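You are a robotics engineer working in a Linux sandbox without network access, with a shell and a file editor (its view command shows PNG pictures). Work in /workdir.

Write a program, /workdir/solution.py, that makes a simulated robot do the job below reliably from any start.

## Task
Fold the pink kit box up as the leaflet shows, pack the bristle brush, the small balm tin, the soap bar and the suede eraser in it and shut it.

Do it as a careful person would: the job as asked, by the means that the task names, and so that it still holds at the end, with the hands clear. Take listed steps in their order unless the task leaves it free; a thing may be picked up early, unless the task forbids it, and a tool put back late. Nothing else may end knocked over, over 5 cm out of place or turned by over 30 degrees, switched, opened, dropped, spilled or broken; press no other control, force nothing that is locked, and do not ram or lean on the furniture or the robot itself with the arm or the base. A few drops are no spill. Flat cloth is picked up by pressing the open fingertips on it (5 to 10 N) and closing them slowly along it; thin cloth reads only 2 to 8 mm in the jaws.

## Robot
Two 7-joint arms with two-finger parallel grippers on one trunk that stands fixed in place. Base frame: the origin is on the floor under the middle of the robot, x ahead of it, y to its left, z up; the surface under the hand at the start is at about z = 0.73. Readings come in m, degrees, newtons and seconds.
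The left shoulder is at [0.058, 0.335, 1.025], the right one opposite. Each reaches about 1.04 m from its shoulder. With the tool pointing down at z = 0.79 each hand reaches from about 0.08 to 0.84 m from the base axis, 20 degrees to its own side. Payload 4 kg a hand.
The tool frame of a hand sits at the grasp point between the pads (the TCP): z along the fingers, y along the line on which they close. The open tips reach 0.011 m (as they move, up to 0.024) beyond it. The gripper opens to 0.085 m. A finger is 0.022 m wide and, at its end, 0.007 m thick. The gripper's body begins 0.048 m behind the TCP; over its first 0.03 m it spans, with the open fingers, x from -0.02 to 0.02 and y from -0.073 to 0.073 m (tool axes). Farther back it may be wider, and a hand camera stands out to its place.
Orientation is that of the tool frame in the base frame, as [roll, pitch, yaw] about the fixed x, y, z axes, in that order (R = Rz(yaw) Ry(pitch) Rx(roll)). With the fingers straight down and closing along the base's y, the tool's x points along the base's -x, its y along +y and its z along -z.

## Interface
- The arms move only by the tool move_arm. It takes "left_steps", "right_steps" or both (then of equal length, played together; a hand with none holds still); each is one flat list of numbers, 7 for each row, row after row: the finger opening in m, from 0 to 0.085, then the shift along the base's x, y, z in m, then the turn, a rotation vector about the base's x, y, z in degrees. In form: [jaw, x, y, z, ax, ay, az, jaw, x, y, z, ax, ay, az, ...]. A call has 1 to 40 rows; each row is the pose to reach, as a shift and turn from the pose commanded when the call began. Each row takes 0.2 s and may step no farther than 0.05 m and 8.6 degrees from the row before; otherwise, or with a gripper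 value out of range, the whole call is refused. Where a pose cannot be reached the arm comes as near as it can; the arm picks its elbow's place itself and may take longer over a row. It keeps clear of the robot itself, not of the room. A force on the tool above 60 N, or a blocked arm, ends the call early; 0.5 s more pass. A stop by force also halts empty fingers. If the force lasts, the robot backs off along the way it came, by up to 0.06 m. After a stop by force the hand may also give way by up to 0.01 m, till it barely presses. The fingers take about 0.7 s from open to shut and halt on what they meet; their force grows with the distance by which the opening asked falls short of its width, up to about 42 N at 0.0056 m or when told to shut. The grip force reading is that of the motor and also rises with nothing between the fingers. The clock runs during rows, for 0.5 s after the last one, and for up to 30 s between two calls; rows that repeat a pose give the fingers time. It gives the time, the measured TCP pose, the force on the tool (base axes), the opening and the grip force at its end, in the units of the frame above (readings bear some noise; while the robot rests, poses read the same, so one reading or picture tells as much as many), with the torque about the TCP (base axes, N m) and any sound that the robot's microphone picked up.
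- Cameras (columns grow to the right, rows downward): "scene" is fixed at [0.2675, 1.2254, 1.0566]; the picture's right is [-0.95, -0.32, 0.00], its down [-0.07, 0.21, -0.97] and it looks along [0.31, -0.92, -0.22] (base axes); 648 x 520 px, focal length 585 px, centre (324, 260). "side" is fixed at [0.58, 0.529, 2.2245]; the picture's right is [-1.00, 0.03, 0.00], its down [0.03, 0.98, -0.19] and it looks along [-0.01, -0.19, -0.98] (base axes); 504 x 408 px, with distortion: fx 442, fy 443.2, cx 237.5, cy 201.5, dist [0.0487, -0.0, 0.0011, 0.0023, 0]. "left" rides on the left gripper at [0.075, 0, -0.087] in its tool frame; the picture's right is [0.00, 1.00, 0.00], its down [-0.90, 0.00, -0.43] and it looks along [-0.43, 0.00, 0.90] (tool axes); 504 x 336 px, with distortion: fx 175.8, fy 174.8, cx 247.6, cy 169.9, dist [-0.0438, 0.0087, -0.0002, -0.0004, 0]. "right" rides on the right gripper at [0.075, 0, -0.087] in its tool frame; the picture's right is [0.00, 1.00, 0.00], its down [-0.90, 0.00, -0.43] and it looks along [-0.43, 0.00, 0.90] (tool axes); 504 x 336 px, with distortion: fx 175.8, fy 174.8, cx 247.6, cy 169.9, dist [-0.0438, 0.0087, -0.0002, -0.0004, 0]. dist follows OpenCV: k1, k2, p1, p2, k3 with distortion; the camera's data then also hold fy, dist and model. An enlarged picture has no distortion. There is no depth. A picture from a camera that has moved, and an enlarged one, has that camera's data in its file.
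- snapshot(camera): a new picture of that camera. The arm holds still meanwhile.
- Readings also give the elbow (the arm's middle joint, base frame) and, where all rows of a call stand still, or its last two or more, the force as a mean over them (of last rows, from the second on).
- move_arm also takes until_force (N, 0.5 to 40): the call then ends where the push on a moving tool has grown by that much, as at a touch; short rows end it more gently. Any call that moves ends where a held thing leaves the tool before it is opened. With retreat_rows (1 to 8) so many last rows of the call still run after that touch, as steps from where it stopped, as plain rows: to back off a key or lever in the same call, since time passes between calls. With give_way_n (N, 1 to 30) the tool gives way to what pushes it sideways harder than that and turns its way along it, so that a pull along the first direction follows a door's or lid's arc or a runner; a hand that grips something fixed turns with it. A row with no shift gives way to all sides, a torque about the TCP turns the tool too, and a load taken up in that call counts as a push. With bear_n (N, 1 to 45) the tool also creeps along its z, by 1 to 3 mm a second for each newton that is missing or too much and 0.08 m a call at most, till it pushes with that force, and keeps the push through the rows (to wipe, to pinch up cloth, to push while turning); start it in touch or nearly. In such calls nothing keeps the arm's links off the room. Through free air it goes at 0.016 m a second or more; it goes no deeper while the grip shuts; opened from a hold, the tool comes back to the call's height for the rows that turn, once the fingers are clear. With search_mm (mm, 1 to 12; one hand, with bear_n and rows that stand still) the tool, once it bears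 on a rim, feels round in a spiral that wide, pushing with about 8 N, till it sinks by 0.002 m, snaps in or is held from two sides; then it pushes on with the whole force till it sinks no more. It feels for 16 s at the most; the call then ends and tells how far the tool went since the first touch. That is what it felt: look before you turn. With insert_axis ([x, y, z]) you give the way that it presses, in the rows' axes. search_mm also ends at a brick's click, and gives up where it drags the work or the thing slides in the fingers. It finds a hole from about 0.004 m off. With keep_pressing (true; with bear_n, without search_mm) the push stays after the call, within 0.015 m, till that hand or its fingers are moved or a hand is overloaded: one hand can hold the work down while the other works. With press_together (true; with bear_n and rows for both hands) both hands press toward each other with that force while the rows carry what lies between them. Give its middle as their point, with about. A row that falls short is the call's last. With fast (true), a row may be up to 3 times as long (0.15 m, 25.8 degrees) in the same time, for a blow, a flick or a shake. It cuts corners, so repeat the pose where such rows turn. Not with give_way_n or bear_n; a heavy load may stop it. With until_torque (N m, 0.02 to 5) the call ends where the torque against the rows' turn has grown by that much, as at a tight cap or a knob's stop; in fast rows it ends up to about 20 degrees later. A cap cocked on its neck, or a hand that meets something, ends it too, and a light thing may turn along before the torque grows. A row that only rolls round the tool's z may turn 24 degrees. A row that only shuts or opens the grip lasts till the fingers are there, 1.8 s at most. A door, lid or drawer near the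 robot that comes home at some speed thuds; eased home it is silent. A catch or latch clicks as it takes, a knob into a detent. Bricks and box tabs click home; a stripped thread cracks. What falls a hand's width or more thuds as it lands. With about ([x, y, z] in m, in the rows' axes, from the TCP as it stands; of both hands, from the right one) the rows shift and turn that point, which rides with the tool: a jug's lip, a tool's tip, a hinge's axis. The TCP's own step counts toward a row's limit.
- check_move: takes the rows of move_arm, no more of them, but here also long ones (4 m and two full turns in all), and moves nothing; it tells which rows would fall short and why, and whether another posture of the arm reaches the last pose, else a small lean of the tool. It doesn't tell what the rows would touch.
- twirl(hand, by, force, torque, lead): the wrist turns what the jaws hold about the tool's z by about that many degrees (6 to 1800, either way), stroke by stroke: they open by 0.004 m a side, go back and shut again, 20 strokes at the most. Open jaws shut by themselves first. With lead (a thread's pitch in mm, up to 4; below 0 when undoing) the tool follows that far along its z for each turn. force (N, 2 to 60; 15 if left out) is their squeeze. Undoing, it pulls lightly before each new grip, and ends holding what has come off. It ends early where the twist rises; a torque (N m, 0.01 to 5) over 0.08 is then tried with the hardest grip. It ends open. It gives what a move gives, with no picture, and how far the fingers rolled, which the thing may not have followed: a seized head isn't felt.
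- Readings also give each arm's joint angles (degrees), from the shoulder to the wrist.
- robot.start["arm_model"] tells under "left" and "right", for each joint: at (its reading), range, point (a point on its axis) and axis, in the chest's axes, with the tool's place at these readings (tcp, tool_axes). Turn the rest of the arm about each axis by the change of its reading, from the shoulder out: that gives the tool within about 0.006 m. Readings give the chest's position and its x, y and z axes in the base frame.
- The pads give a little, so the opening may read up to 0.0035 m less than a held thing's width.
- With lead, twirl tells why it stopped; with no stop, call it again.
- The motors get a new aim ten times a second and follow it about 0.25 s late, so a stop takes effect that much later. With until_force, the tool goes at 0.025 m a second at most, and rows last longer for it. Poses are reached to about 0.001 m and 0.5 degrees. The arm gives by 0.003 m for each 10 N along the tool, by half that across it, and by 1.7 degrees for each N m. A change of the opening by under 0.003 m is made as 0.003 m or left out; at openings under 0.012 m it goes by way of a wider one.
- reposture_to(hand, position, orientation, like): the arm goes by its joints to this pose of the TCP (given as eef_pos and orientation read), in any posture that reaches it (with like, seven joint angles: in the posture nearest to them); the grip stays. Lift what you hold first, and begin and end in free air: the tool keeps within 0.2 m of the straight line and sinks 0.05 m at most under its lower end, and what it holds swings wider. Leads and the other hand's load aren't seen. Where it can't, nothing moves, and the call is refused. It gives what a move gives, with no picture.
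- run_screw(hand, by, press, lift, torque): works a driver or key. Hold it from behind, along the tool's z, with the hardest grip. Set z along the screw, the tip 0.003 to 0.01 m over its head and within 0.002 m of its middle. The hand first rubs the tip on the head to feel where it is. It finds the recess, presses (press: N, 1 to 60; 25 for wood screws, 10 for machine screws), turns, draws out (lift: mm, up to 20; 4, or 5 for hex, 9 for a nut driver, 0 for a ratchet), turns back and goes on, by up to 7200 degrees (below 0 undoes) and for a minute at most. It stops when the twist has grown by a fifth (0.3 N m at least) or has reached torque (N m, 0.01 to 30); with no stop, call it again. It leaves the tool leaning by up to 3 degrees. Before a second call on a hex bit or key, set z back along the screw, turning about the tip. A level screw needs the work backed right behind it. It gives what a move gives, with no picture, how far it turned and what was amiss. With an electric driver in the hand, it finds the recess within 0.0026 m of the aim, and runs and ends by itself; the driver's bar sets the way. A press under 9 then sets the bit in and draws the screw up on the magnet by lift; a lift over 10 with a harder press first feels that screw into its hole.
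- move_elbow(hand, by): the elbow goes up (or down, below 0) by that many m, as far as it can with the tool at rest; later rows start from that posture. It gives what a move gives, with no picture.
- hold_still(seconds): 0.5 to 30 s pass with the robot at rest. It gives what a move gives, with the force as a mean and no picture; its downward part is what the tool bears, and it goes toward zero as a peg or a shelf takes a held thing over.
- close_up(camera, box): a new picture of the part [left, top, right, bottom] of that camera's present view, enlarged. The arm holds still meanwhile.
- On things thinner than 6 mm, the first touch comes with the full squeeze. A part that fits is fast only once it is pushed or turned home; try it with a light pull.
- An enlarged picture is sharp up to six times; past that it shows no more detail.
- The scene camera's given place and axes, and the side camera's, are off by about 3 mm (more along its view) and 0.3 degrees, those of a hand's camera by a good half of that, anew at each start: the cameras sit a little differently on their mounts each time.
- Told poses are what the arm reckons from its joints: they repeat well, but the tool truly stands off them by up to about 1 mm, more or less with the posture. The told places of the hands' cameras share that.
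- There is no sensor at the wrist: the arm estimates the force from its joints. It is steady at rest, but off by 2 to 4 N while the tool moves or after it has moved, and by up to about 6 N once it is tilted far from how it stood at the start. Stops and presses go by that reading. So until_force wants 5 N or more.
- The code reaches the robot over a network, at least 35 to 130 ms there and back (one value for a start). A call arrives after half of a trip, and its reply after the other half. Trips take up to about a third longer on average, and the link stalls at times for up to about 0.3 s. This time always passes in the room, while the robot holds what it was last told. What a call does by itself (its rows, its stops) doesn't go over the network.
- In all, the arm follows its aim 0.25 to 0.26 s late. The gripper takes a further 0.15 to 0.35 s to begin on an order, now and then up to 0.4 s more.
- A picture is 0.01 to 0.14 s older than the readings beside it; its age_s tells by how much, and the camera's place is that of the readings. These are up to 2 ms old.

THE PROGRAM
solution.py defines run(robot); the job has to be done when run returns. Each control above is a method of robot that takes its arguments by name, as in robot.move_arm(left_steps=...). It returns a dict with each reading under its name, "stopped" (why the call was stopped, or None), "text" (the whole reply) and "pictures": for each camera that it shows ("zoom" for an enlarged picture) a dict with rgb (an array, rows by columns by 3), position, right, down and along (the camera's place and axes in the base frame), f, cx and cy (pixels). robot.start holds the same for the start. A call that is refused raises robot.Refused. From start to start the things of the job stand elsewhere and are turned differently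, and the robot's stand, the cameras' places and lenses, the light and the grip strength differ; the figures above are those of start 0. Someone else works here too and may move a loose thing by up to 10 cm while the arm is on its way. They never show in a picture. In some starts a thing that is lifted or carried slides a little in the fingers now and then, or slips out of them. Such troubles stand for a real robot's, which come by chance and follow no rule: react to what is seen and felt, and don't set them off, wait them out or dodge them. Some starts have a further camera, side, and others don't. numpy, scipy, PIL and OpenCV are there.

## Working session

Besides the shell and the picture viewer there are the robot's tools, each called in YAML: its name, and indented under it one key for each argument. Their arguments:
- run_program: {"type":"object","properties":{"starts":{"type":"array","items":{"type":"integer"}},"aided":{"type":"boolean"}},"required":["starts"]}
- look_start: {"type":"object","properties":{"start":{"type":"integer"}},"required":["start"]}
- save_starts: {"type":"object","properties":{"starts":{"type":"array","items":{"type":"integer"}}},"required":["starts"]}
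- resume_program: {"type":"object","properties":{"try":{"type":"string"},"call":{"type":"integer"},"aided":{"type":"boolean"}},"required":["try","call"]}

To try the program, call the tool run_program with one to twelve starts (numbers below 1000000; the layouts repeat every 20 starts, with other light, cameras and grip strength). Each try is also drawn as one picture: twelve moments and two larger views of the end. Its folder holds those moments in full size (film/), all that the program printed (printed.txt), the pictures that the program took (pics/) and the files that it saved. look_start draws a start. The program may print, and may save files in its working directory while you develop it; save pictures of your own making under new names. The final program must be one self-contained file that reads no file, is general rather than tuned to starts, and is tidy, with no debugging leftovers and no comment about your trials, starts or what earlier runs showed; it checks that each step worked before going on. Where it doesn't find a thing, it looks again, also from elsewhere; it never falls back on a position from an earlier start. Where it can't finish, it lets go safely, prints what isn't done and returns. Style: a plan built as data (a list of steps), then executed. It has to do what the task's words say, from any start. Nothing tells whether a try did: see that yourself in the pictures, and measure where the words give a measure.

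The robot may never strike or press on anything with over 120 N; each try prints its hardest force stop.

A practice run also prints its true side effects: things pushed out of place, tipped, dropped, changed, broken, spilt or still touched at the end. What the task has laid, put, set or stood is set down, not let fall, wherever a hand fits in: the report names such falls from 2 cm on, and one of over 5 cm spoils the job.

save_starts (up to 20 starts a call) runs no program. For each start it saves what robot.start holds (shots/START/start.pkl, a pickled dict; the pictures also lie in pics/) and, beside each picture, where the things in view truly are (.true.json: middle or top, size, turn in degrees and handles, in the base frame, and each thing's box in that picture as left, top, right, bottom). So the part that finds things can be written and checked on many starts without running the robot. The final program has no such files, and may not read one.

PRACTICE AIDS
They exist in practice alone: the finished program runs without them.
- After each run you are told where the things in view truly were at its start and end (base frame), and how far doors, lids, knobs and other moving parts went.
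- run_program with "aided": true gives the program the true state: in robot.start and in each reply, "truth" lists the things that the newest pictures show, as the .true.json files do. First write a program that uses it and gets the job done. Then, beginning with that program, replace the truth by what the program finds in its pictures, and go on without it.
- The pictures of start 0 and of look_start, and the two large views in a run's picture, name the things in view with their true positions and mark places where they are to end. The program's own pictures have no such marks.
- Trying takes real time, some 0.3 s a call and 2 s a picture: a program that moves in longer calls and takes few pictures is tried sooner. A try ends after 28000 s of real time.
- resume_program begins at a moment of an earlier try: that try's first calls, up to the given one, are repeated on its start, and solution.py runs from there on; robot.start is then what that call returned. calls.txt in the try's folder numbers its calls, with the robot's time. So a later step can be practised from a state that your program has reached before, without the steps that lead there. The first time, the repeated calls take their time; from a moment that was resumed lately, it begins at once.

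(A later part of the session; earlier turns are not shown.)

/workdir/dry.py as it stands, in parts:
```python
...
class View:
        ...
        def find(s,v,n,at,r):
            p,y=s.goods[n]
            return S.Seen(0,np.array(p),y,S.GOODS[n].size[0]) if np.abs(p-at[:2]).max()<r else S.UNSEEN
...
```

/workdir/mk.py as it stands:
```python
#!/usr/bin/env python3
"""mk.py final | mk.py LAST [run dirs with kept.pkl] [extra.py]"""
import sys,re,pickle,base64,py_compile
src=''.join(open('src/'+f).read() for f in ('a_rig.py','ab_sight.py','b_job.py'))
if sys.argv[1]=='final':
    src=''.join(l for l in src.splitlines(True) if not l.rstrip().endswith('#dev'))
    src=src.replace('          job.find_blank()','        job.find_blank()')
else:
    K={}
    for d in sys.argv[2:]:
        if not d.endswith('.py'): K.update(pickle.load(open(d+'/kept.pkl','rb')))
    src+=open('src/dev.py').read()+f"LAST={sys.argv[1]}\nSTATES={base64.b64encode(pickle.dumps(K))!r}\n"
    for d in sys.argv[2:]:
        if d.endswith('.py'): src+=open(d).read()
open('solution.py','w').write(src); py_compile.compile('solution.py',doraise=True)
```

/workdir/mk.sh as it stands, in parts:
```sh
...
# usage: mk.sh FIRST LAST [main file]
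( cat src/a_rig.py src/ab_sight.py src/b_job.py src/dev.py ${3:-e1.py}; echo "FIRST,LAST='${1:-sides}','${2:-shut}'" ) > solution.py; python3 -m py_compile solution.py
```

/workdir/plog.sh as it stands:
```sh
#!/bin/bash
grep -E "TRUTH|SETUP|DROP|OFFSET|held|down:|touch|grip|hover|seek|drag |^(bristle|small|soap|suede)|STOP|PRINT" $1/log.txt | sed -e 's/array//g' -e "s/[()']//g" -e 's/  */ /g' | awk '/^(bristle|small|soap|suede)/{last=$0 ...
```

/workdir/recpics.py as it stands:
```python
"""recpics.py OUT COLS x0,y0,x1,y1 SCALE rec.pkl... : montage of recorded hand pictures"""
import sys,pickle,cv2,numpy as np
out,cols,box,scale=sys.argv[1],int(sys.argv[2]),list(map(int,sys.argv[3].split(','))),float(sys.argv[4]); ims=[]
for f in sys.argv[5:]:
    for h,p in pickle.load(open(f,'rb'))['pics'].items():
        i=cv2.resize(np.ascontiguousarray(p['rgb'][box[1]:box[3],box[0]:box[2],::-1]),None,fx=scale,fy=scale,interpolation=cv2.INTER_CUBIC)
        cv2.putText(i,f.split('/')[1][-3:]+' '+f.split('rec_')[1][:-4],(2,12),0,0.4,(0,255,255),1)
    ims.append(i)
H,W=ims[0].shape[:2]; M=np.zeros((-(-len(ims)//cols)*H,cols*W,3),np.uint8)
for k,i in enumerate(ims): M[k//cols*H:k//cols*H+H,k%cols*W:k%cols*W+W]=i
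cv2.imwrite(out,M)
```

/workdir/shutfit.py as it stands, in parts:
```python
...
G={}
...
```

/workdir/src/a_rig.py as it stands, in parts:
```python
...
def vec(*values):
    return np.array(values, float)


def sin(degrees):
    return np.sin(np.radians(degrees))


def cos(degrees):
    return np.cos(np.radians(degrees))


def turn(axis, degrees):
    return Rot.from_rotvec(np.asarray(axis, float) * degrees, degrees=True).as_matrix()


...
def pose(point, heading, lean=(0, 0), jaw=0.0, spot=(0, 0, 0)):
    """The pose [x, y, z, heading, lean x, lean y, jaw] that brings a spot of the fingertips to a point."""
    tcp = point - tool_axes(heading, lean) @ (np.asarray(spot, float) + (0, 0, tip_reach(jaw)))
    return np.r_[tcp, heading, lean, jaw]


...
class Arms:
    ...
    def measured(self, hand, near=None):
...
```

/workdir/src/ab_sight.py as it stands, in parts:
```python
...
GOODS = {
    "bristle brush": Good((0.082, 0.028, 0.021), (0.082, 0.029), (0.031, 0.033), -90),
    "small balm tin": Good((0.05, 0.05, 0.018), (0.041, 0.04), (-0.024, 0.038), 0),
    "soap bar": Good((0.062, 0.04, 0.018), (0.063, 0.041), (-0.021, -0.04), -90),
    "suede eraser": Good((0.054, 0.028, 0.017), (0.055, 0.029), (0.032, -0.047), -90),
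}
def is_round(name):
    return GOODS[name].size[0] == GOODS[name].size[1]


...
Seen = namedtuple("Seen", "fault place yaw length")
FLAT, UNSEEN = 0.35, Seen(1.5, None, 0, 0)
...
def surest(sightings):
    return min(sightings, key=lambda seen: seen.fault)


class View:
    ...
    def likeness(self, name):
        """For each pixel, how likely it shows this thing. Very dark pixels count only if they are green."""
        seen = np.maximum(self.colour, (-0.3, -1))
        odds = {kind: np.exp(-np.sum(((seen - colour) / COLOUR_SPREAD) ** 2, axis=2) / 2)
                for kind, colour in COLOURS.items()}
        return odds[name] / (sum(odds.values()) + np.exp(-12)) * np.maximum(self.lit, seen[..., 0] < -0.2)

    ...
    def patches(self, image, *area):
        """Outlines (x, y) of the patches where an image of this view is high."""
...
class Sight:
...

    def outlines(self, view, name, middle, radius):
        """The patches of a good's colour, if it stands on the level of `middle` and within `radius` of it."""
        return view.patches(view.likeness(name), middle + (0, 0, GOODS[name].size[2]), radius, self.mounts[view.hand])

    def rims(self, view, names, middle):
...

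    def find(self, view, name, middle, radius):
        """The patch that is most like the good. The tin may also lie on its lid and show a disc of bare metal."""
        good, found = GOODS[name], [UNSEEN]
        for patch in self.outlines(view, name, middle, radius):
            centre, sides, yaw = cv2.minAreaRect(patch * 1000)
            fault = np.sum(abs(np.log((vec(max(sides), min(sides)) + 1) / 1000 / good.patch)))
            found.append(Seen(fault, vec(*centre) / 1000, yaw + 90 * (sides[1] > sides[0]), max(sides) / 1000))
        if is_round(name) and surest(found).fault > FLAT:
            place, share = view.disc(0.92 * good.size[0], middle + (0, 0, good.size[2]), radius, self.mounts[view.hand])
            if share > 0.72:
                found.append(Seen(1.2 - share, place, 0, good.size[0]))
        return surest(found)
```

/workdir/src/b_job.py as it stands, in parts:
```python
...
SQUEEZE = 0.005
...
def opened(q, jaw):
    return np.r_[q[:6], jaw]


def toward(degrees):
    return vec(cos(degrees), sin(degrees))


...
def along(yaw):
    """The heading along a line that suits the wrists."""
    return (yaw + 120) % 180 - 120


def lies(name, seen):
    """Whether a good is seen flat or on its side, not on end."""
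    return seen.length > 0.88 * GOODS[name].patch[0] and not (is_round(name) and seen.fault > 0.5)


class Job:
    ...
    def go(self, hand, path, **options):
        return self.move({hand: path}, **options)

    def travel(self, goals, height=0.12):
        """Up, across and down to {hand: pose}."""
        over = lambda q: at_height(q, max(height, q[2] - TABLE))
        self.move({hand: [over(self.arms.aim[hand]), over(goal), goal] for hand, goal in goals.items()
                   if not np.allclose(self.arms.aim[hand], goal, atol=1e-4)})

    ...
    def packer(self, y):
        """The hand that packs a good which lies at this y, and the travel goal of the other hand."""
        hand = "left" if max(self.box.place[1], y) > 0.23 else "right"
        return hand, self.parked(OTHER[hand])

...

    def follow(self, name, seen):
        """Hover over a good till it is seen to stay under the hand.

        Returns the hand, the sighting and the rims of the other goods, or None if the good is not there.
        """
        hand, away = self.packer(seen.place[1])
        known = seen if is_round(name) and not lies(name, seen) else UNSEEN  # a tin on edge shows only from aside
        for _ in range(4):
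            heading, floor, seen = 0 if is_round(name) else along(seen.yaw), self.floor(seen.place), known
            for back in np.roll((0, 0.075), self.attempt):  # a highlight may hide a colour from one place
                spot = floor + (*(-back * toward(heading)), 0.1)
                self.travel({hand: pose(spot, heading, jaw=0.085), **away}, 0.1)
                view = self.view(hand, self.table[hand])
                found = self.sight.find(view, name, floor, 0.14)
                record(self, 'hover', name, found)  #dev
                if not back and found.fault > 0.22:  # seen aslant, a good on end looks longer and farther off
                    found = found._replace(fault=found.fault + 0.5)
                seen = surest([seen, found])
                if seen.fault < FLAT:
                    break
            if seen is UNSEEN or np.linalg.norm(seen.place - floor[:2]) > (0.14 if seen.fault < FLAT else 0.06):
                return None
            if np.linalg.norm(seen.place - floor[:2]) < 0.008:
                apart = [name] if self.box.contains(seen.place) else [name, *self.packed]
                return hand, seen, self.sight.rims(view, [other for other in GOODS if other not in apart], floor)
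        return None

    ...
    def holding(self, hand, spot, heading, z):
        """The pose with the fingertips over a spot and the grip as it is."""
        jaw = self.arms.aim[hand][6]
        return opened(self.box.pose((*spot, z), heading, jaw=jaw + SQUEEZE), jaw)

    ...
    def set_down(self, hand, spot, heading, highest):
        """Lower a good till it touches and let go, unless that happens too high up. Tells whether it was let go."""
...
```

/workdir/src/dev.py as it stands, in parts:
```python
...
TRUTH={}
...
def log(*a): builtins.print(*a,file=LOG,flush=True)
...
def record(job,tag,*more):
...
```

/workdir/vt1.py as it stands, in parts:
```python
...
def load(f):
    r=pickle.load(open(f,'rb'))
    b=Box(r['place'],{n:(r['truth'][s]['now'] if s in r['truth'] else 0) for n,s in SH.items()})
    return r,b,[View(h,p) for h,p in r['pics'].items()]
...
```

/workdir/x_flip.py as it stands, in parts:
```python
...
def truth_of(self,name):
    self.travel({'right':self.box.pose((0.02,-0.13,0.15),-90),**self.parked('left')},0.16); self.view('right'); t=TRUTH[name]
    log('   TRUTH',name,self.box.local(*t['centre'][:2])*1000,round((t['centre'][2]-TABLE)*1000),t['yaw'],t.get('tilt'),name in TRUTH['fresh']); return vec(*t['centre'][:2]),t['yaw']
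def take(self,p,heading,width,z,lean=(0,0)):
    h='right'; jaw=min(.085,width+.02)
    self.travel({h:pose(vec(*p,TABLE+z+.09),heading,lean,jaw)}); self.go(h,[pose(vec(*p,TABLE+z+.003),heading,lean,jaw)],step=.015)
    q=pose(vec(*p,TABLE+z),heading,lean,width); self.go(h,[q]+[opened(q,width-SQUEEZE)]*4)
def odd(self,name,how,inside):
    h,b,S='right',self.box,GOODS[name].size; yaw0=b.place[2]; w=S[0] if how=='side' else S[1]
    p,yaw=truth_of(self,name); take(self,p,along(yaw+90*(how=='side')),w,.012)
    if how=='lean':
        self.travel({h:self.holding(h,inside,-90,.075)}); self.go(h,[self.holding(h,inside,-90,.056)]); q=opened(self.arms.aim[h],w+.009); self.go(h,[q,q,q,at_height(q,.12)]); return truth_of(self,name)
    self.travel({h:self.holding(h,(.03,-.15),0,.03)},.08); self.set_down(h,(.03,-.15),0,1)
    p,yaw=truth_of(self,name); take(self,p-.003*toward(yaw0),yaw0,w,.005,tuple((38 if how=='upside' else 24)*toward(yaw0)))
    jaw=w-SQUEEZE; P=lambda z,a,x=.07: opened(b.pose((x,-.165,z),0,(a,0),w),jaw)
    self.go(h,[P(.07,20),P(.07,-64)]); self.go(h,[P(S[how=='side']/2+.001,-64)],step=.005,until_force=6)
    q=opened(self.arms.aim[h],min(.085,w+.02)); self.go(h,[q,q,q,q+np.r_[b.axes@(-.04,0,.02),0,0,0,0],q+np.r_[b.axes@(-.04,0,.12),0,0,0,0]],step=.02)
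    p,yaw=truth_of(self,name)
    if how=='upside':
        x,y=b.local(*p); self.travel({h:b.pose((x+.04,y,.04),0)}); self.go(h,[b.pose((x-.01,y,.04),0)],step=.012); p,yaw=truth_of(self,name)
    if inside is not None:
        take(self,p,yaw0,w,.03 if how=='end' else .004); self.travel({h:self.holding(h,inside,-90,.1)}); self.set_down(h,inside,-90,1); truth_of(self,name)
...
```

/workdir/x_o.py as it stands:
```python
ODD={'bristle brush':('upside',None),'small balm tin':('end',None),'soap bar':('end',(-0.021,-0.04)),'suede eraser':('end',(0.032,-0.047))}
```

```bash
cd /workdir && ./plog.sh runs/126_start325 | grep -v -E "PRINT|seek" | sed 's/ box 3[89].,10[0-9],[0-9]//; s/suede eraser/er/; s/soap bar/soap/; s/small balm //' | head -70
```

```text
 TRUTH bristle brush [ 102.5 -320. ] 19 -90.0 0 True
[9] down 
 TRUTH bristle brush [ 30.6 -148.9] 10 2.0 0 True
 TRUTH bristle brush [ 121. -163.7] 10 3.0 0 True
 TRUTH bristle brush [ 121. -163.7] 10 3.0 0 True
[35] hover bristle brush [521.7 -52. ] yaw 2 len 75 f0.14 err [4.7 1. ] -1
[37] hover bristle brush [522.2 -52.9] yaw 2 len 76 f0.14 err [5.2 0.1] -1
[39] touch 0.4 
[40] grip bristle brush w=28.1 g=25.3 
[42] held bristle brush slide -21.4 len 47 f0.65 true -5.2 dz -15.9 tilt 0 True
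[43] down 
bristle brush [0.07, 79, [-1., 5.], 0.02, 82, [ 1., 10.], 0.11, 75, [1., 1.]] [-1. 5.]
 TRUTH tin [ 23. -254.4] 18 -90.0 0 True
 STOP 55 row 5 right hand: the held thing left the tool; the commanded pose is now the measured o
[57] down 
 SETUP FAILED it slipped out of the fingers
[66] hover tin [ 430.2 -141.7] yaw 90 len 42 f0.10 err [ 0.2 -0.7] -19
[68] touch 9.3 
[69] grip tin w=50.2 g=19.9 
[71] held tin slide 0.1 len 42 f0.14 true 0.5 dz -15.1 tilt 0 True
[72] down 
tin [0.05, 41, [0., 1.], 0.04, 41, [ 2., -1.], 0.05, 39, [2., 1.]] [ 1. -1.]
 TRUTH soap [ 12.5 -347.1] 18 -86.0 0 True
[85] down 
 TRUTH soap [ 30.1 -147.8] 9 4.0 0 True
 TRUTH soap [ 71.2 -163.4] 31 -178.0 90 True
[101] down 
 TRUTH soap [-22.2 -38.3] 34 5.0 90 True
[115] hover soap [359.2 64.1] yaw 3 len 71 f0.66 err [-11.8 -3.9] -2
[117] hover soap [372.2 65.7] yaw 5 len 51 f0.70 err [ 1.2 -2.3] -0
[119] hover soap [358.8 66.4] yaw 2 len 71 f0.62 err [-12.2 -1.6] -3
[121] hover soap [371.9 68.3] yaw 4 len 50 f0.71 err [0.9 0.3] -1
[123] touch 4.7 
[124] grip soap w=35.3 g=0.0 
[125] grip soap w=17.9 g=24.1 
[127] down 
[139] hover soap [395.6 -54.4] yaw 4 len 60 f0.09 err [ 6.6 -0.4] -0
[141] hover soap [395.4 -53.4] yaw 3 len 61 f0.08 err [6.4 0.6] -1
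[143] touch 5.3 
[144] grip soap w=39.9 g=25.5 
[146] held soap slide 0.1 len 65 f0.16 true -5.8 dz -21.6 tilt 0 True
[147] down 
soap [0.04, 63, [-1., 6.], 0.18, 70, [ 1., 10.], 0.09, 65, [1., 5.]] [-2. 5.]
 TRUTH er [ -57.7 -278.5] 17 -95.0 0 True
[160] down 
 TRUTH er [ 30.4 -148.6] 8 3.0 0 True
 TRUTH er [ 64.5 -163.7] 27 -177.0 90 True
[176] down 
 TRUTH er [ 30.6 -46.4] 30 2.0 90 True
[202] hover er [418.4 52.7] yaw 4 len 54 f0.23 err [-7.6 -4.3] 2
[204] hover er [426. 55.1] yaw 4 len 35 f0.63 err [ 0. -1.9] 2
[206] hover er [419. 57.5] yaw 5 len 52 f0.29 err [-7. 0.5] 3
[208] hover er [427.5 57.8] yaw 3 len 35 f0.63 err [1.5 0.8] 1
[210] touch 9.0 
[211] grip er w=23.2 g=0.1 
[212] grip er w=16.7 g=23.4 
[214] down 
[226] hover er [400.3 -53.9] yaw 3 len 54 f0.01 err [6.3 0.1] 0
[228] hover er [400.1 -52.9] yaw 4 len 54 f0.01 err [6.1 1.1] 1
[230] touch 0.1 
[231] grip er w=28.1 g=26.2 
[233] held er slide -4.6 len 61 f0.31 true -6.3 dz -17.9 tilt 0 True
[234] down 
er [0.07, 55, [-1., 7.], 0.24, 63, [ 1., 10.], 0.17, 58, [0., 7.]] [-1. 6.]
```

```bash
cd /workdir && python3 - <<'EOF'
s=open('src/b_job.py').read()
a=s.index("    def follow(self"); b=s.index("            if seen is UNSEEN or np.linalg.norm(seen.place - floor[:2]) >")
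s=s[:a]+'''    def follow(self, name, seen):
        """Hover over a good till it is seen to stay straight under the camera.

        Returns the hand, the sighting and the rims of the other goods, or None if the good is not there.
        """
        hand, away = self.packer(seen.place[1])
        known = seen if is_round(name) and not lies(name, seen) else UNSEEN  # a tin on edge shows only from aside
        for _ in range(4):
            heading, floor, seen = 0 if is_round(name) else along(seen.yaw), self.floor(seen.place), known
            for aside in np.roll((0, 0.05), self.attempt):  # a highlight may hide a colour from one place
                spot = floor + turn((0, 0, 1), heading) @ (-0.075, aside, 0.13)
                self.travel({hand: pose(spot, heading, jaw=0.085), **away})
                view = self.view(hand, self.table[hand])
                found = self.sight.find(view, name, floor, 0.14)
                record(self, 'hover', name, found)  #dev
                if not aside or lies(name, found):
                    seen = surest([seen, found])
                if seen.fault < FLAT and lies(name, seen):
                    break
'''+s[b:]
open('src/b_job.py','w').write(s)
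x=open('x_flip.py').read()
x=x.replace("take(self,p,along(yaw+90*(how=='side')),w,.012)","take(self,p,0 if is_round(name) else along(yaw+90*(how=='side')),w,.012)")
x=x.replace("    q=opened(self.arms.aim[h],min(.085,w+.02))","    self.view(h); log('   TRUTH tilt',TRUTH[name].get('tilt'))\n    q=opened(self.arms.aim[h],min(.085,w+.02))")
x=x.replace("    if how=='lean':","""    if how=='roll':
        self.travel({h:self.holding(h,(.03,-.15),0,.03)},.08); self.set_down(h,(.03,-.15),0,1); p,yaw=truth_of(self,name)
        take(self,p,yaw0,w,.005,tuple(38*toward(yaw0))); P=lambda z,a,x: opened(b.pose((x,-.165,z),0,(a,0),w),w-SQUEEZE)
        self.go(h,[P(.08,38,.1),P(.08,-64,.1),P(.05,-64,.1)]); self.go(h,[P(.03,-64,.1)],step=.005,until_force=8); z=self.arms.measured(h)[2]-P(0,-64,.1)[2]
        self.go(h,[P(z*cos(a)-.003,-64,.1-z*sin(a)) for a in range(0,45,8)],step=.005); self.view(h); log('   TRUTH tilt',TRUTH[name].get('tilt'))
        q=opened(self.arms.aim[h],.06); self.go(h,[q,q,q,q+np.r_[b.axes@(-.04,0,.04),0,0,0,0],q+np.r_[b.axes@(-.04,0,.12),0,0,0,0]],step=.02); return truth_of(self,name)
    if how=='lean':""")
open('x_flip.py','w').write(x)
EOF
echo "ODD={'bristle brush':('roll',None),'small balm tin':('end',None),'soap bar':('lean',(-0.021,-0.075)),'suede eraser':('lean',(0.032,-0.078))}" > x_o.py; ./mk.py 17 x_s325.py x_o.py x_flip.py
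```

```text
(no output)
```

resume_program:
  try: "118_start325"
  call: 228
  aided: true

```text
start 325: the program ran to its end; ended at 791 s after 204 calls; force stops 0; side effects: none; picture: runs/127_start325/film.png
truly, at the start (base frame, m): pink kit box middle [0.464, 0.113, 0.731], turned -89.0 degrees; bristle brush middle [0.505, -0.21, 0.749], turned -90.0 degrees; pink kit box inside top [0.466, 0.113, 0.733], turned -89.0 degrees; small balm tin middle [0.43, -0.145, 0.748], turned -90.0 degrees; soap bar middle [0.425, -0.238, 0.748], turned -86.0 degrees; suede eraser middle [0.352, -0.18, 0.747], turned -95.0 degrees; goods board middle [0.43, -0.19, 0.734], turned -90.0 degrees; pink kit box front wall middle [0.363, 0.111, 0.731], turned to -0.0 degrees (shut 90.0, open 0.0); pink kit box left side middle [0.462, 0.229, 0.731], turned to 0.0 degrees (shut 90.0, open 0.0); pink kit box wall top middle [0.335, 0.11, 0.731], turned to -0.0 degrees (shut 90.0, open 0.0); pink kit box left front ear middle [0.36, 0.227, 0.731], turned to -0.0 degrees (shut 90.0, open 0.0); pink kit box back wall middle [0.565, 0.114, 0.731], turned to -0.0 degrees (shut 90.0, open 0.0); pink kit box inner wall middle [0.307, 0.11, 0.731], turned to 0.0 degrees (shut 90.0, open 0.0); pink kit box right side middle [0.466, -0.004, 0.731], turned to 0.0 degrees (shut 90.0, open 0.0); pink kit box left back ear middle [0.563, 0.23, 0.731], turned to 0.0 degrees (shut 90.0, open 0.0); pink kit box right front ear middle [0.364, -0.005, 0.731], turned to -0.0 degrees (shut 90.0, open 0.0)
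truly, at the end (base frame, m): pink kit box middle [0.389, 0.108, 0.731], turned -87.0 degrees; bristle brush middle [0.441, -0.056, 0.74], turned -178.0 degrees; pink kit box inside top [0.391, 0.108, 0.733], turned -87.0 degrees; small balm tin middle [0.43, -0.145, 0.748], turned -90.0 degrees; soap bar middle [0.425, -0.238, 0.748], turned -86.0 degrees; suede eraser middle [0.352, -0.18, 0.747], turned -95.0 degrees; pink kit box wall top middle [0.316, 0.105, 0.781], turned to 83.1 degrees (shut 90.0, open 0.0); pink kit box inner wall middle [0.32, 0.105, 0.757], turned to 96.0 degrees (shut 90.0, open 0.0); pink kit box front wall middle [0.312, 0.105, 0.756], turned to 89.5 degrees (shut 90.0, open 0.0); pink kit box right side middle [0.393, 0.018, 0.756], turned to 91.6 degrees (shut 90.0, open 0.0); pink kit box left side middle [0.385, 0.2, 0.756], turned to 88.8 degrees (shut 90.0, open 0.0); pink kit box right back ear middle [0.463, 0.048, 0.755], turned to 94.8 degrees (shut 90.0, open 0.0); pink kit box left back ear middle [0.458, 0.176, 0.757], turned to 92.5 degrees (shut 90.0, open 0.0); pink kit box back wall middle [0.488, 0.113, 0.742], turned to 25.9 degrees (shut 90.0, open 0.0); pink kit box left lid wing middle [0.56, 0.217, 0.805], turned to 46.0 degrees (shut 90.0, open 0.0); pink kit box lid middle [0.57, 0.117, 0.792], turned to 7.3 degrees (shut 90.0, open 0.0)
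truly, parts that move: pink kit box front wall turns from 90 (shut) to 0 (open) degrees: -0 at the start, -0 to 89.5 on the way, 89.5 at the end; pink kit box left side turns from 90 (shut) to 0 (open) degrees: 0 at the start, 0 to 88.8 on the way, 88.8 at the end; pink kit box wall top turns from 90 (shut) to 0 (open) degrees: -0 at the start, -0 to 83.1 on the way, 83.1 at the end; pink kit box left front ear turns from 90 (shut) to 0 (open) degrees: -0 at the start, -0 to -0 on the way, -0 at the end; pink kit box back wall turns from 90 (shut) to 0 (open) degrees: -0 at the start, -0 to 27.7 on the way, 25.9 at the end; pink kit box inner wall turns from 90 (shut) to 0 (open) degrees: 0 at the start, 0 to 96 on the way, 96 at the end; pink kit box right side turns from 90 (shut) to 0 (open) degrees: 0 at the start, 0 to 91.6 on the way, 91.6 at the end; pink kit box left back ear turns from 90 (shut) to 0 (open) degrees: 0 at the start, 0 to 92.5 on the way, 92.5 at the end
pack the bristle brush: the bristle brush is nowhere to be seen
pack the bristle brush: the bristle brush is nowhere to be seen
pack the bristle brush: the bristle brush is not in its place
pack the bristle brush: the bristle brush is nowhere to be seen
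pack the bristle brush: the bristle brush is nowhere to be seen
pack the bristle brush: the bristle brush is not in its place
pack the bristle brush: the bristle brush is nowhere to be seen
pack the bristle brush: the bristle brush is nowhere to be seen
pack the bristle brush: the bristle brush is not in its place
pack the bristle brush: the bristle brush is nowhere to be seen
pack the bristle brush: the bristle brush is nowhere to be seen
pack the bristle brush: the bristle brush is not in its place
Stopped: the bristle brush is not in its place. Not done: pack the bristle brush; pack the small balm tin; pack the soap bar; pack the suede eraser; lower the lid with its wings inside; shut the lid with its flap tucked in; press the front wall home.
```

```bash
cd /workdir && ./plog.sh runs/127_start325 | head -12; python3 recpics.py mheld.png 3 0,0,504,300 1 $(ls -v runs/127_start325/rec_*{seek,hover}.pkl 2>/dev/null | sed -n 2,7p)
```

```text
 TRUTH bristle brush [ 102.5 -320. ] 19 -90.0 0 True
[9] down box 389,106,2 
 TRUTH bristle brush [ 30.6 -148.9] 10 2.0 0 True
 TRUTH tilt 127
 TRUTH bristle brush [ 45. -163.5] 10 -178.0 180 True
  seek none x8
 PRINT pack the bristle brush: the bristle brush is nowhere to be seen
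  seek none x8
 PRINT pack the bristle brush: the bristle brush is nowhere to be seen
bristle brush [None, None, None] [ 12. -199.]
 PRINT pack the bristle brush: the bristle brush is not in its place
  seek none x8
```

View /workdir/mheld.png

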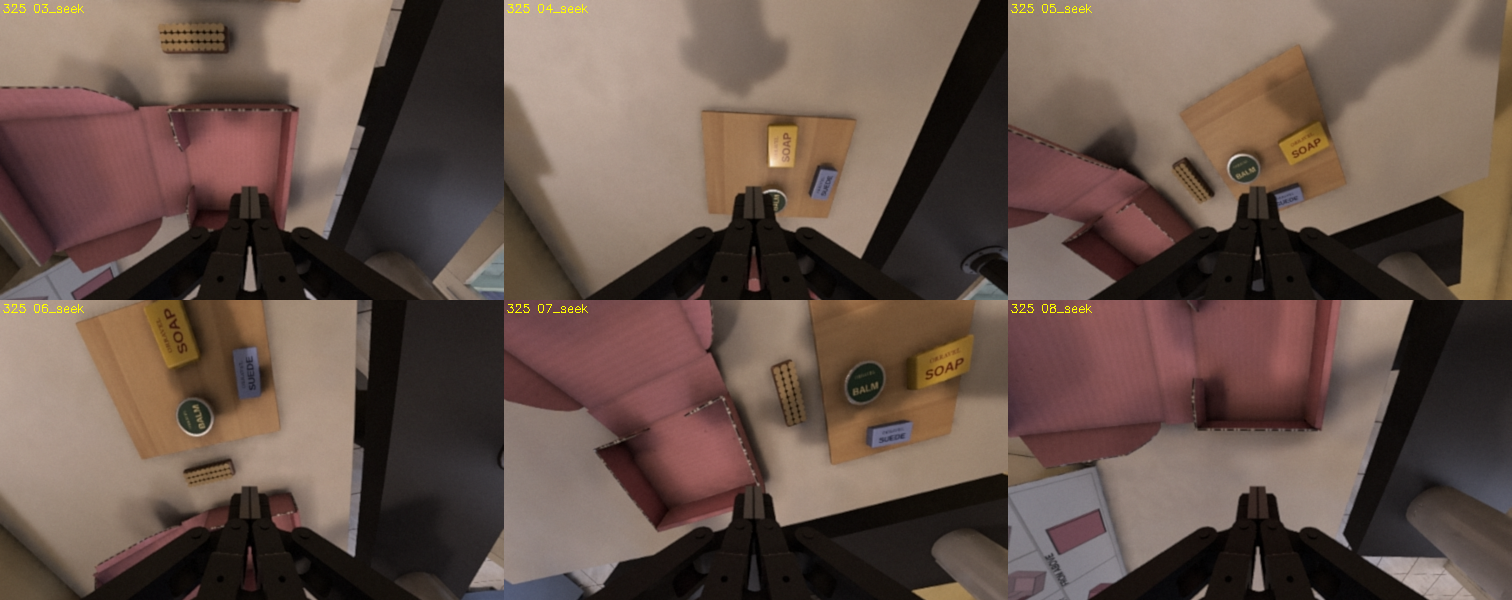

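```bash
cd /workdir && cat > tuft.py <<'EOF'
import sys,pickle
from shutfit import *
rows=[]
for f in sys.argv[1:]:
    r=pickle.load(open(f,'rb')); h='right'; p=r['pics'][h]; v=G['View'](h,p,r['table'][h])
    lens=np.array([[v.focal[0],0,v.centre[0]],[0,v.focal[1],v.centre[1]],[0,0,1]]); rgb=cv2.undistort(p['rgb'].astype(np.float32),lens,np.array(p['dist']))
    g=np.log(rgb.sum(2)+12); rough=cv2.GaussianBlur(cv2.morphologyEx(g,cv2.MORPH_BLACKHAT,np.ones((5,5))),(0,0),2)
    w=v.likeness('board')+v.likeness('bristle brush')
    g3=lambda a: np.dstack([np.clip(a,0,1)*255]*3)
    rows.append(np.hstack([x[:220,100:400] for x in (rgb[...,::-1],g3(rough*4),g3(w),g3(w*(rough>0.08)))]))
cv2.imwrite('mheld.png',np.vstack(rows))
EOF
python3 tuft.py runs/127_start325/rec_0{3,5,7}_seek.pkl
```

```text
[ WARN:0@0.667] global loadsave.cpp:1063 imwrite_ Unsupported depth image for selected encoder is fallbacked to CV_8U.
```

View /workdir/mheld.png

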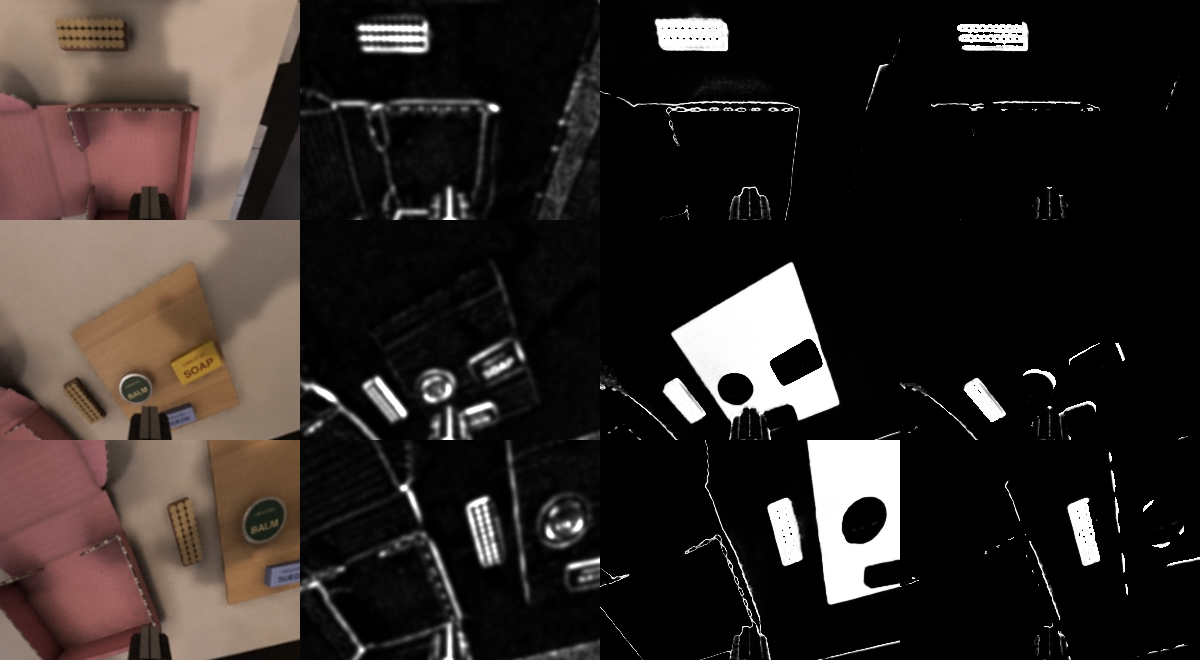

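```bash
cd /workdir && python3 - <<'EOF'
s=open('src/ab_sight.py').read()
def rep(a,b):
    global s
    assert s.count(a)==1,(s.count(a),a)
    s=s.replace(a,b)
rep('''    def outlines(self, view, name, middle, radius):
        """The patches of a good's colour, if it stands on the level of `middle` and within `radius` of it."""
        return view.patches(view.likeness(name), middle + (0, 0, GOODS[name].size[2]), radius, self.mounts[view.hand])
''','''    def outlines(self, view, name, middle, radius, *more_colours):
        """The patches of a good's colour, if it stands on the level of `middle` and within `radius` of it."""
        likeness = sum(map(view.likeness, (name, *more_colours)))
        return view.patches(likeness, middle + (0, 0, GOODS[name].size[2]), radius, self.mounts[view.hand])
''')
a=s.index("    def find(self"); b=s.index("        if is_round(name) and surest(found)")
s=s[:a]+'''    def find(self, view, name, middle, radius):
        """The patch that is most like the good.

        Upside down, the brush shows bristles of the board's colour, and the tin a disc of bare metal.
        """
        def measure(patch):
            centre, sides, yaw = cv2.minAreaRect(patch * 1000)
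            fault = np.sum(abs(np.log((vec(max(sides), min(sides)) + 1) / 1000 / good.patch)))
            return Seen(fault, vec(*centre) / 1000, yaw + 90 * (sides[1] > sides[0]), max(sides) / 1000)

        good = GOODS[name]
        found = [UNSEEN, *map(measure, self.outlines(view, name, middle, radius))]
        if name == "bristle brush" and surest(found).fault > FLAT:
            upturned = map(measure, self.outlines(view, name, middle, radius, "board"))
            found += [seen for seen in upturned if seen.fault < FLAT]
'''+s[b:]
open('src/ab_sight.py','w').write(s)
EOF
./mk.py 17 x_s325.py x_o.py x_flip.py
```

```text
(no output)
```

resume_program:
  try: "118_start325"
  call: 228
  aided: true

```text
start 325: the program ran to its end; ended at 1022 s after 337 calls; force stops 0; side effects: none; picture: runs/128_start325/film.png
truly, at the start (base frame, m): pink kit box middle [0.464, 0.113, 0.731], turned -89.0 degrees; bristle brush middle [0.505, -0.21, 0.749], turned -90.0 degrees; pink kit box inside top [0.466, 0.113, 0.733], turned -89.0 degrees; small balm tin middle [0.43, -0.145, 0.748], turned -90.0 degrees; soap bar middle [0.425, -0.238, 0.748], turned -86.0 degrees; suede eraser middle [0.352, -0.18, 0.747], turned -95.0 degrees; goods board middle [0.43, -0.19, 0.734], turned -90.0 degrees; pink kit box front wall middle [0.363, 0.111, 0.731], turned to -0.0 degrees (shut 90.0, open 0.0); pink kit box left side middle [0.462, 0.229, 0.731], turned to 0.0 degrees (shut 90.0, open 0.0); pink kit box wall top middle [0.335, 0.11, 0.731], turned to -0.0 degrees (shut 90.0, open 0.0); pink kit box left front ear middle [0.36, 0.227, 0.731], turned to -0.0 degrees (shut 90.0, open 0.0); pink kit box back wall middle [0.565,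 0.114, 0.731], turned to -0.0 degrees (shut 90.0, open 0.0); pink kit box inner wall middle [0.307, 0.11, 0.731], turned to 0.0 degrees (shut 90.0, open 0.0); pink kit box right side middle [0.466, -0.004, 0.731], turned to 0.0 degrees (shut 90.0, open 0.0); pink kit box left back ear middle [0.563, 0.23, 0.731], turned to 0.0 degrees (shut 90.0, open 0.0); pink kit box right front ear middle [0.364, -0.005, 0.731], turned to -0.0 degrees (shut 90.0, open 0.0)
truly, at the end (base frame, m): pink kit box middle [0.389, 0.113, 0.731], turned -87.0 degrees; bristle brush middle [0.416, 0.147, 0.743], turned 93.0 degrees; pink kit box inside top [0.391, 0.113, 0.733], turned -87.0 degrees; small balm tin middle [0.36, 0.149, 0.742], turned -93.0 degrees; soap bar middle [0.369, 0.072, 0.742], turned 93.0 degrees; suede eraser middle [0.423, 0.067, 0.741], turned 94.0 degrees; pink kit box wall top middle [0.316, 0.109, 0.781], turned to 83.1 degrees (shut 90.0, open 0.0); pink kit box inner wall middle [0.32, 0.109, 0.757], turned to 96.0 degrees (shut 90.0, open 0.0); pink kit box front wall middle [0.313, 0.109, 0.756], turned to 89.5 degrees (shut 90.0, open 0.0); pink kit box right side middle [0.394, 0.021, 0.756], turned to 88.8 degrees (shut 90.0, open 0.0); pink kit box left side middle [0.385, 0.204, 0.756], turned to 91.6 degrees (shut 90.0, open 0.0); pink kit box right back ear middle [0.465, 0.052, 0.757], turned to 92.2 degrees (shut 90.0, open 0.0); pink kit box left back ear middle [0.461, 0.18, 0.755], turned to 87.5 degrees (shut 90.0, open 0.0); pink kit box back wall middle [0.487, 0.118, 0.743], turned to 28.6 degrees (shut 90.0, open 0.0); pink kit box lid middle [0.566, 0.122, 0.798], turned to 8.2 degrees (shut 90.0, open 0.0); pink kit box left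 lid wing middle [0.556, 0.221, 0.81], turned to 45.9 degrees (shut 90.0, open 0.0)
truly, parts that move: pink kit box front wall turns from 90 (shut) to 0 (open) degrees: -0 at the start, -0 to 89.5 on the way, 89.5 at the end; pink kit box left side turns from 90 (shut) to 0 (open) degrees: 0 at the start, 0 to 91.6 on the way, 91.6 at the end; pink kit box wall top turns from 90 (shut) to 0 (open) degrees: -0 at the start, -0 to 83.1 on the way, 83.1 at the end; pink kit box left front ear turns from 90 (shut) to 0 (open) degrees: -0 at the start, -0 to 89.8 on the way, 89.6 at the end; pink kit box back wall turns from 90 (shut) to 0 (open) degrees: -0 at the start, -0 to 28.6 on the way, 28.6 at the end; pink kit box inner wall turns from 90 (shut) to 0 (open) degrees: 0 at the start, 0 to 96 on the way, 96 at the end; pink kit box right side turns from 90 (shut) to 0 (open) degrees: 0 at the start, 0 to 91.6 on the way, 88.8 at the end; pink kit box left back ear turns from 90 (shut) to 0 (open) degrees: 0 at the start, 0 to 92.5 on the way, 87.5 at the end
pack the bristle brush: it did not lie well in the fingers and has been laid down beside the box
pack the soap bar: it did not lie well in the fingers and has been laid down beside the box
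pack the suede eraser: it did not lie well in the fingers and has been laid down beside the box
pack the suede eraser: the bristle brush is not in its place
pack the bristle brush: the bristle brush is not in the fingers
```

```bash
cd /workdir && cat > pl.sh <<'EOF'
#!/bin/bash
./plog.sh $1 | grep -v -E "PRINT|seek|\] down $" | sed -E 's/ box [0-9,-]+//; s/suede eraser/er/; s/soap bar/soap/; s/small balm //; s/bristle //' | grep -v "\] down" | head -${2:-80}
EOF
chmod +x pl.sh; ./pl.sh runs/128_start325
```

```text
 TRUTH brush [ 102.5 -320. ] 19 -90.0 0 True
 TRUTH brush [ 30.6 -148.9] 10 2.0 0 True
 TRUTH tilt 124
 TRUTH brush [ 46. -163.6] 10 -178.0 180 True
[32] hover brush [441.8 -56. ] yaw 2 len 73 f0.14 err [-0.2 -0. ] 0
[34] touch 0.3 
[35] grip brush w=28.1 g=26.9 
[37] held brush none true 0.5 dz -32.9 tilt 180 True
[54] hover brush [427.3 -44.4] yaw 3 len 73 f0.15 err [0.3 0.6] -0
[56] touch 0.3 
[57] grip brush w=28.1 g=26.4 
[59] held brush none true -0.4 dz -16.9 tilt 180 True
brush [0.09, 77, [-1., 0.], 0.16, 86, [0., 6.], 0.17, 84, [ 1., -2.]] [-1. 0.]
 TRUTH tin [ 28.3 -254.8] 18 -90.0 0 True
 TRUTH tin [ 30.4 -148.8] 9 -87.0 0 True
 STOP 80 row 5 right hand: the held thing left the tool; the commanded pose is now the measured o
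 TRUTH tilt 0
 TRUTH tin [ 73.7 -163.9] 9 -90.0 0 True
[97] hover tin [470.4 -51.4] yaw 90 len 39 f0.02 err [-0.6 0.6] 0
[99] touch 5.6 
[100] grip tin w=50.2 g=23.2 
[102] held tin slide 6.0 len 39 f0.05 true -0.4 dz -24.1 tilt 0 True
tin [0.06, 41, [1., 1.], 0.02, 40, [ 1., -0.], 0.02, 40, [1., 1.]] [1. 0.]
 TRUTH soap [ 24.5 -344.8] 18 -86.0 0 True
 TRUTH soap [-22.1 -70.1] 34 -88.0 59 True
[136] hover soap [370.3 31.6] yaw 90 len 49 f0.41 err [ 1.3 -3.4] -2
[138] hover soap [370.6 28.6] yaw 92 len 60 f0.22 err [ 1.6 -6.4] 0
[142] drag [ 0. 22.] 
[161] hover soap [370.7 50. ] yaw 2 len 48 f0.81 err [ 2.7 -2. ] 1
[163] hover soap [370.5 37.7] yaw 180 len 50 f0.67 err [ 2.5 -14.3] -1
[165] hover soap [368.1 52.4] yaw 2 len 49 f0.78 err [0.1 0.4] 1
[167] hover soap [368.2 40. ] yaw 180 len 49 f0.73 err [ 0.2 -12. ] -1
[169] touch 12.3 
[170] grip soap w=35.3 g=0.0 
[171] grip soap w=17.9 g=26.6 
[185] hover soap [381.1 -50.9] yaw 3 len 58 f0.11 err [0.1 0.1] 1
[187] hover soap [381.1 -50.2] yaw 2 len 58 f0.12 err [0.1 0.8] -0
[189] touch 5.7 
[190] grip soap w=39.9 g=23.6 
[192] held soap slide 4.4 len 65 f0.16 true -1.5 dz -22.6 tilt 0 True
soap [0.01, 62, [-0., 2.], 0.16, 71, [1., 5.], 0.08, 64, [1., 1.]] [-1. 1.]
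 TRUTH er [ -46.5 -283.6] 17 -95.0 0 True
 TRUTH er [ 31.5 -31.2] 22 93.0 156 True
[220] hover er [422.4 77. ] yaw 90 len 56 f0.13 err [1.4 2. ] -3
[225] drag [ 0. 22.] 
[236] hover er [423.7 97.6] yaw 94 len 56 f0.14 err [1.7 1.6] -0
[238] touch 3.5 
[239] grip er w=28.1 g=22.2 
[241] held er slide -11.2 len 76 f0.68 true 0.4 dz -7.9 tilt 156 True
[257] hover er [421.7 -41.8] yaw 3 len 52 f0.05 err [-0.3 0.2] 1
[259] touch -0.0 
[260] grip er w=28.1 g=23.9 
[262] held er slide 1.6 len 60 f0.33 true -0.6 dz -17.9 tilt 180 True
er [0.07, 55, [-1., 2.], 0.25, 64, [0., 4.], 0.13, 59, [ 1., -1.]] [-1. -0.]
[275] hover brush [419.1 160.4] yaw 95 len 76 f0.12 err [3.1 0.4] 0
[277] hover brush [419.3 160.5] yaw 96 len 77 f0.13 err [3.3 0.5] 1
[282] drag [ 11. -19.1] 
[293] hover brush [430.9 142.1] yaw 96 len 77 f0.09 err [2.9 1.1] 1
[295] touch 36.0 
[296] grip brush w=23.2 g=0.1 
[297] grip brush w=16.0 g=0.1 
[308] hover brush [431.3 144.5] yaw 96 len 77 f0.09 err [3.3 1.5] 1
[314] drag [-11. 19.1] 
[325] hover brush [420.7 160.8] yaw 95 len 74 f0.15 err [ 2.7 -1.2] 0
[327] touch 6.1 
[328] grip brush w=28.1 g=26.6 
[330] held brush none true -1.2 dz -19.9 tilt 180 True
er [0.07, 55, [-1., 1.], 0.25, 64, [-0., 6.], 0.13, 59, [ 0., -1.]] [-1. -0.]
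```

```bash
cd /workdir && export OMP_NUM_THREADS=1; python3 mkstate.py runs/118_start331 13 265 >/dev/null && cp x_state.py x_s331.py; echo "ODD={'bristle brush':('side',None),'small balm tin':('end',None),'soap bar':('side',None),'suede eraser':('side',None)}" > x_o.py; ./mk.py 99 x_s331.py x_o.py x_flip.py
```

```text
(no output)
```

resume_program:
  try: "118_start331"
  call: 228
  aided: true

```text
start 331: the program ran to its end; ended at 1022 s after 324 calls; force stops 0; side effects: none; picture: runs/129_start331/film.png
truly, at the start (base frame, m): pink kit box middle [0.435, 0.155, 0.731], turned -90.0 degrees; bristle brush middle [0.505, -0.16, 0.749], turned -90.0 degrees; pink kit box inside top [0.437, 0.155, 0.733], turned -90.0 degrees; small balm tin middle [0.43, -0.095, 0.748], turned -90.0 degrees; soap bar middle [0.425, -0.188, 0.748], turned -86.0 degrees; suede eraser middle [0.352, -0.13, 0.747], turned -95.0 degrees; goods board middle [0.43, -0.14, 0.734], turned -90.0 degrees; pink kit box left side middle [0.435, 0.271, 0.731], turned to 0.0 degrees (shut 90.0, open 0.0); pink kit box front wall middle [0.334, 0.155, 0.731], turned to -0.0 degrees (shut 90.0, open 0.0); pink kit box wall top middle [0.306, 0.155, 0.731], turned to -0.0 degrees (shut 90.0, open 0.0); pink kit box back wall middle [0.537, 0.155, 0.731], turned to -0.0 degrees (shut 90.0, open 0.0); pink kit box left front ear middle [0.333, 0.271, 0.731], turned to -0.0 degrees (shut 90.0, open 0.0); pink kit box left back ear middle [0.536, 0.271, 0.731], turned to 0.0 degrees (shut 90.0, open 0.0); pink kit box inner wall middle [0.279, 0.155, 0.731], turned to 0.0 degrees (shut 90.0, open 0.0); pink kit box right side middle [0.435, 0.039, 0.731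], turned to 0.0 degrees (shut 90.0, open 0.0); pink kit box right front ear middle [0.333, 0.039, 0.731], turned to -0.0 degrees (shut 90.0, open 0.0)
truly, at the end (base frame, m): pink kit box middle [0.353, 0.153, 0.731], turned -92.0 degrees; bristle brush middle [0.38, 0.18, 0.747], turned -88.0 degrees; pink kit box inside top [0.354, 0.153, 0.733], turned -92.0 degrees; small balm tin middle [0.327, 0.191, 0.742], turned -100.0 degrees; soap bar middle [0.331, 0.112, 0.742], turned -91.0 degrees; suede eraser middle [0.382, 0.103, 0.747], turned -92.0 degrees; pink kit box right lid wing middle [0.352, 0.066, 0.758], turned to 87.8 degrees (shut 90.0, open 0.0); pink kit box right side middle [0.349, 0.062, 0.756], turned to 89.5 degrees (shut 90.0, open 0.0); pink kit box lid middle [0.357, 0.153, 0.777], turned to 92.3 degrees (shut 90.0, open 0.0); pink kit box left lid wing middle [0.359, 0.241, 0.758], turned to 87.8 degrees (shut 90.0, open 0.0); pink kit box left back ear middle [0.429, 0.215, 0.756], turned to 89.8 degrees (shut 90.0, open 0.0); pink kit box left side middle [0.356, 0.245, 0.756], turned to 89.5 degrees (shut 90.0, open 0.0); pink kit box right back ear middle [0.423, 0.086, 0.756], turned to 89.8 degrees (shut 90.0, open 0.0); pink kit box wall top middle [0.279, 0.156, 0.781], turned to 87.5 degrees (shut 90.0, open 0.0); pink kit box right front ear middle [0.277, 0.094, 0.756], turned to 89.6 degrees (shut 90.0, open 0.0); pink kit box back wall middle [0.429, 0.15, 0.756], turned to 90.3 degrees (shut 90.0, open 0.0)
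truly, parts that move: pink kit box left side turns from 90 (shut) to 0 (open) degrees: 0 at the start, 0 to 137.5 on the way, 89.5 at the end; pink kit box front wall turns from 90 (shut) to 0 (open) degrees: -0 at the start, -0.1 to 90.7 on the way, 89.4 at the end; pink kit box wall top turns from 90 (shut) to 0 (open) degrees: -0 at the start, -0 to 88.9 on the way, 87.5 at the end; pink kit box back wall turns from 90 (shut) to 0 (open) degrees: -0 at the start, -1.9 to 90.6 on the way, 90.3 at the end; pink kit box left front ear turns from 90 (shut) to 0 (open) degrees: -0 at the start, -5.2 to 171.4 on the way, 89.6 at the end; pink kit box left back ear turns from 90 (shut) to 0 (open) degrees: 0 at the start, -5.2 to 172 on the way, 89.8 at the end; pink kit box inner wall turns from 90 (shut) to 0 (open) degrees: 0 at the start, 0 to 132.5 on the way, 91.6 at the end; pink kit box right side turns from 90 (shut) to 0 (open) degrees: 0 at the start, 0 to 137.2 on the way, 89.5 at the end
pack the small balm tin: it did not lie well in the fingers and has been laid down beside the box
pack the soap bar: it did not lie well in the fingers and has been laid down beside the box
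pack the suede eraser: it did not lie well in the fingers and has been laid down beside the box
The box is folded, packed and shut.
```

```bash
cd /workdir && ./pl.sh runs/129_start331 70
```

```text
 TRUTH brush [ 146.3 -313.9] 19 -90.0 0 True
 TRUTH brush [ 28.7 -150.9] 10 -85.0 0 True
 TRUTH tilt 89
 TRUTH brush [ 73.5 -165.3] 19 -90.0 90 True
[31] hover brush [426.2 -10.5] yaw 90 len 80 f0.89 err [-4.8 1.5] 0
[33] hover brush [427.2 -10.9] yaw 88 len 79 f0.97 err [-3.8 1.1] -2
[35] touch -0.0 
[36] grip brush w=23.2 g=0.1 
[37] grip brush w=20.7 g=20.2 
[39] held brush slide 16.9 len 50 f1.02 true 1.2 dz -9.3 tilt 90 True
brush [0.20, 82, [ 1., -0.], 0.24, 89, [2., 2.], 0.24, 80, [ 2., -2.]] [-0. -2.]
 TRUTH tin [ 73.2 -251.3] 18 -90.0 0 True
 TRUTH tin [ 30.5 -149.1] 9 -90.0 0 True
 TRUTH tilt 87
 TRUTH tin [ 74.5 -160.3] 25 -91.0 80 True
[87] hover tin none
[89] hover tin none
[91] touch 1.1 
[92] grip tin w=45.6 g=0.0 
[93] grip tin w=18.1 g=17.7 
[121] hover tin [351.5 -2.4] yaw 0 len 50 f0.26 err [-1.5 2.6] -81
[123] hover tin [351.5 -2.4] yaw 0 len 50 f0.28 err [-1.5 2.6] -81
[125] touch 7.3 
[126] grip tin w=48.5 g=20.4 
[128] held tin slide 7.0 len 50 f0.40 true 2.3 dz -22.1 tilt 180 True
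tin [0.25, 50, [ 2., -1.], None, None] [ 2. -0.]
 TRUTH soap [ 70.5 -340.5] 18 -86.0 0 True
 TRUTH soap [ 30.5 -149.4] 9 -90.0 0 True
 TRUTH tilt 87
 TRUTH soap [ 71.5 -165.5] 20 -92.0 90 True
[176] hover soap [427. -12.5] yaw 90 len 65 f0.82 err [1. 0.5] 2
[178] hover soap [427.3 -13.4] yaw 88 len 65 f0.52 err [ 1.3 -0.4] 0
[180] touch 0.1 
[181] grip soap w=35.2 g=0.0 
[182] grip soap w=18.1 g=20.0 
[184] held soap slide -14.5 len 97 f0.98 true -1.9 dz -7.4 tilt 89 True
[198] hover soap [354.7 1.8] yaw 90 len 59 f0.10 err [0.7 0.8] 0
[200] hover soap [354.2 1.8] yaw 90 len 60 f0.06 err [0.2 0.8] 0
[202] touch -0.0 
[203] grip soap w=40.1 g=20.2 
[205] held soap slide 3.0 len 68 f0.21 true 2.0 dz -15.6 tilt 180 True
soap [0.04, 61, [ 1., -1.], 0.13, 69, [3., 4.], 0.09, 61, [ 3., -2.]] [ 3. -1.]
 TRUTH er [ 2.9 -284.2] 17 -95.0 0 True
 TRUTH er [ 30.7 -150. ] 8 -91.0 0 True
 TRUTH tilt 87
 SETUP FAILED out of reach
[241] hover er [422.4 -10.9] yaw 90 len 53 f0.39 err [-0.6 1.1] 2
[243] hover er [424.9 -11. ] yaw 87 len 54 f0.30 err [1.9 1. ] -1
[245] touch -0.0 
[246] grip er w=23.2 g=0.0 
[247] grip er w=16.7 g=19.4 
[249] held er slide -25.3 len 30 f0.58 true 1.0 dz -14.4 tilt 90 True
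[265] hover er [377.5 -2.3] yaw 88 len 53 f0.33 err [-0.5 1.7] -0
[267] touch -0.0 
[268] grip er w=23.2 g=0.1 
[269] grip er w=16.7 g=18.9 
[271] held er slide -24.6 len 28 f0.64 true 3.0 dz -13.4 tilt 90 True
er [0.45, 58, [ 1., -3.], 0.41, 63, [-0., -1.], 0.49, 60, [-0., 4.]] [ 1. -3.]
```

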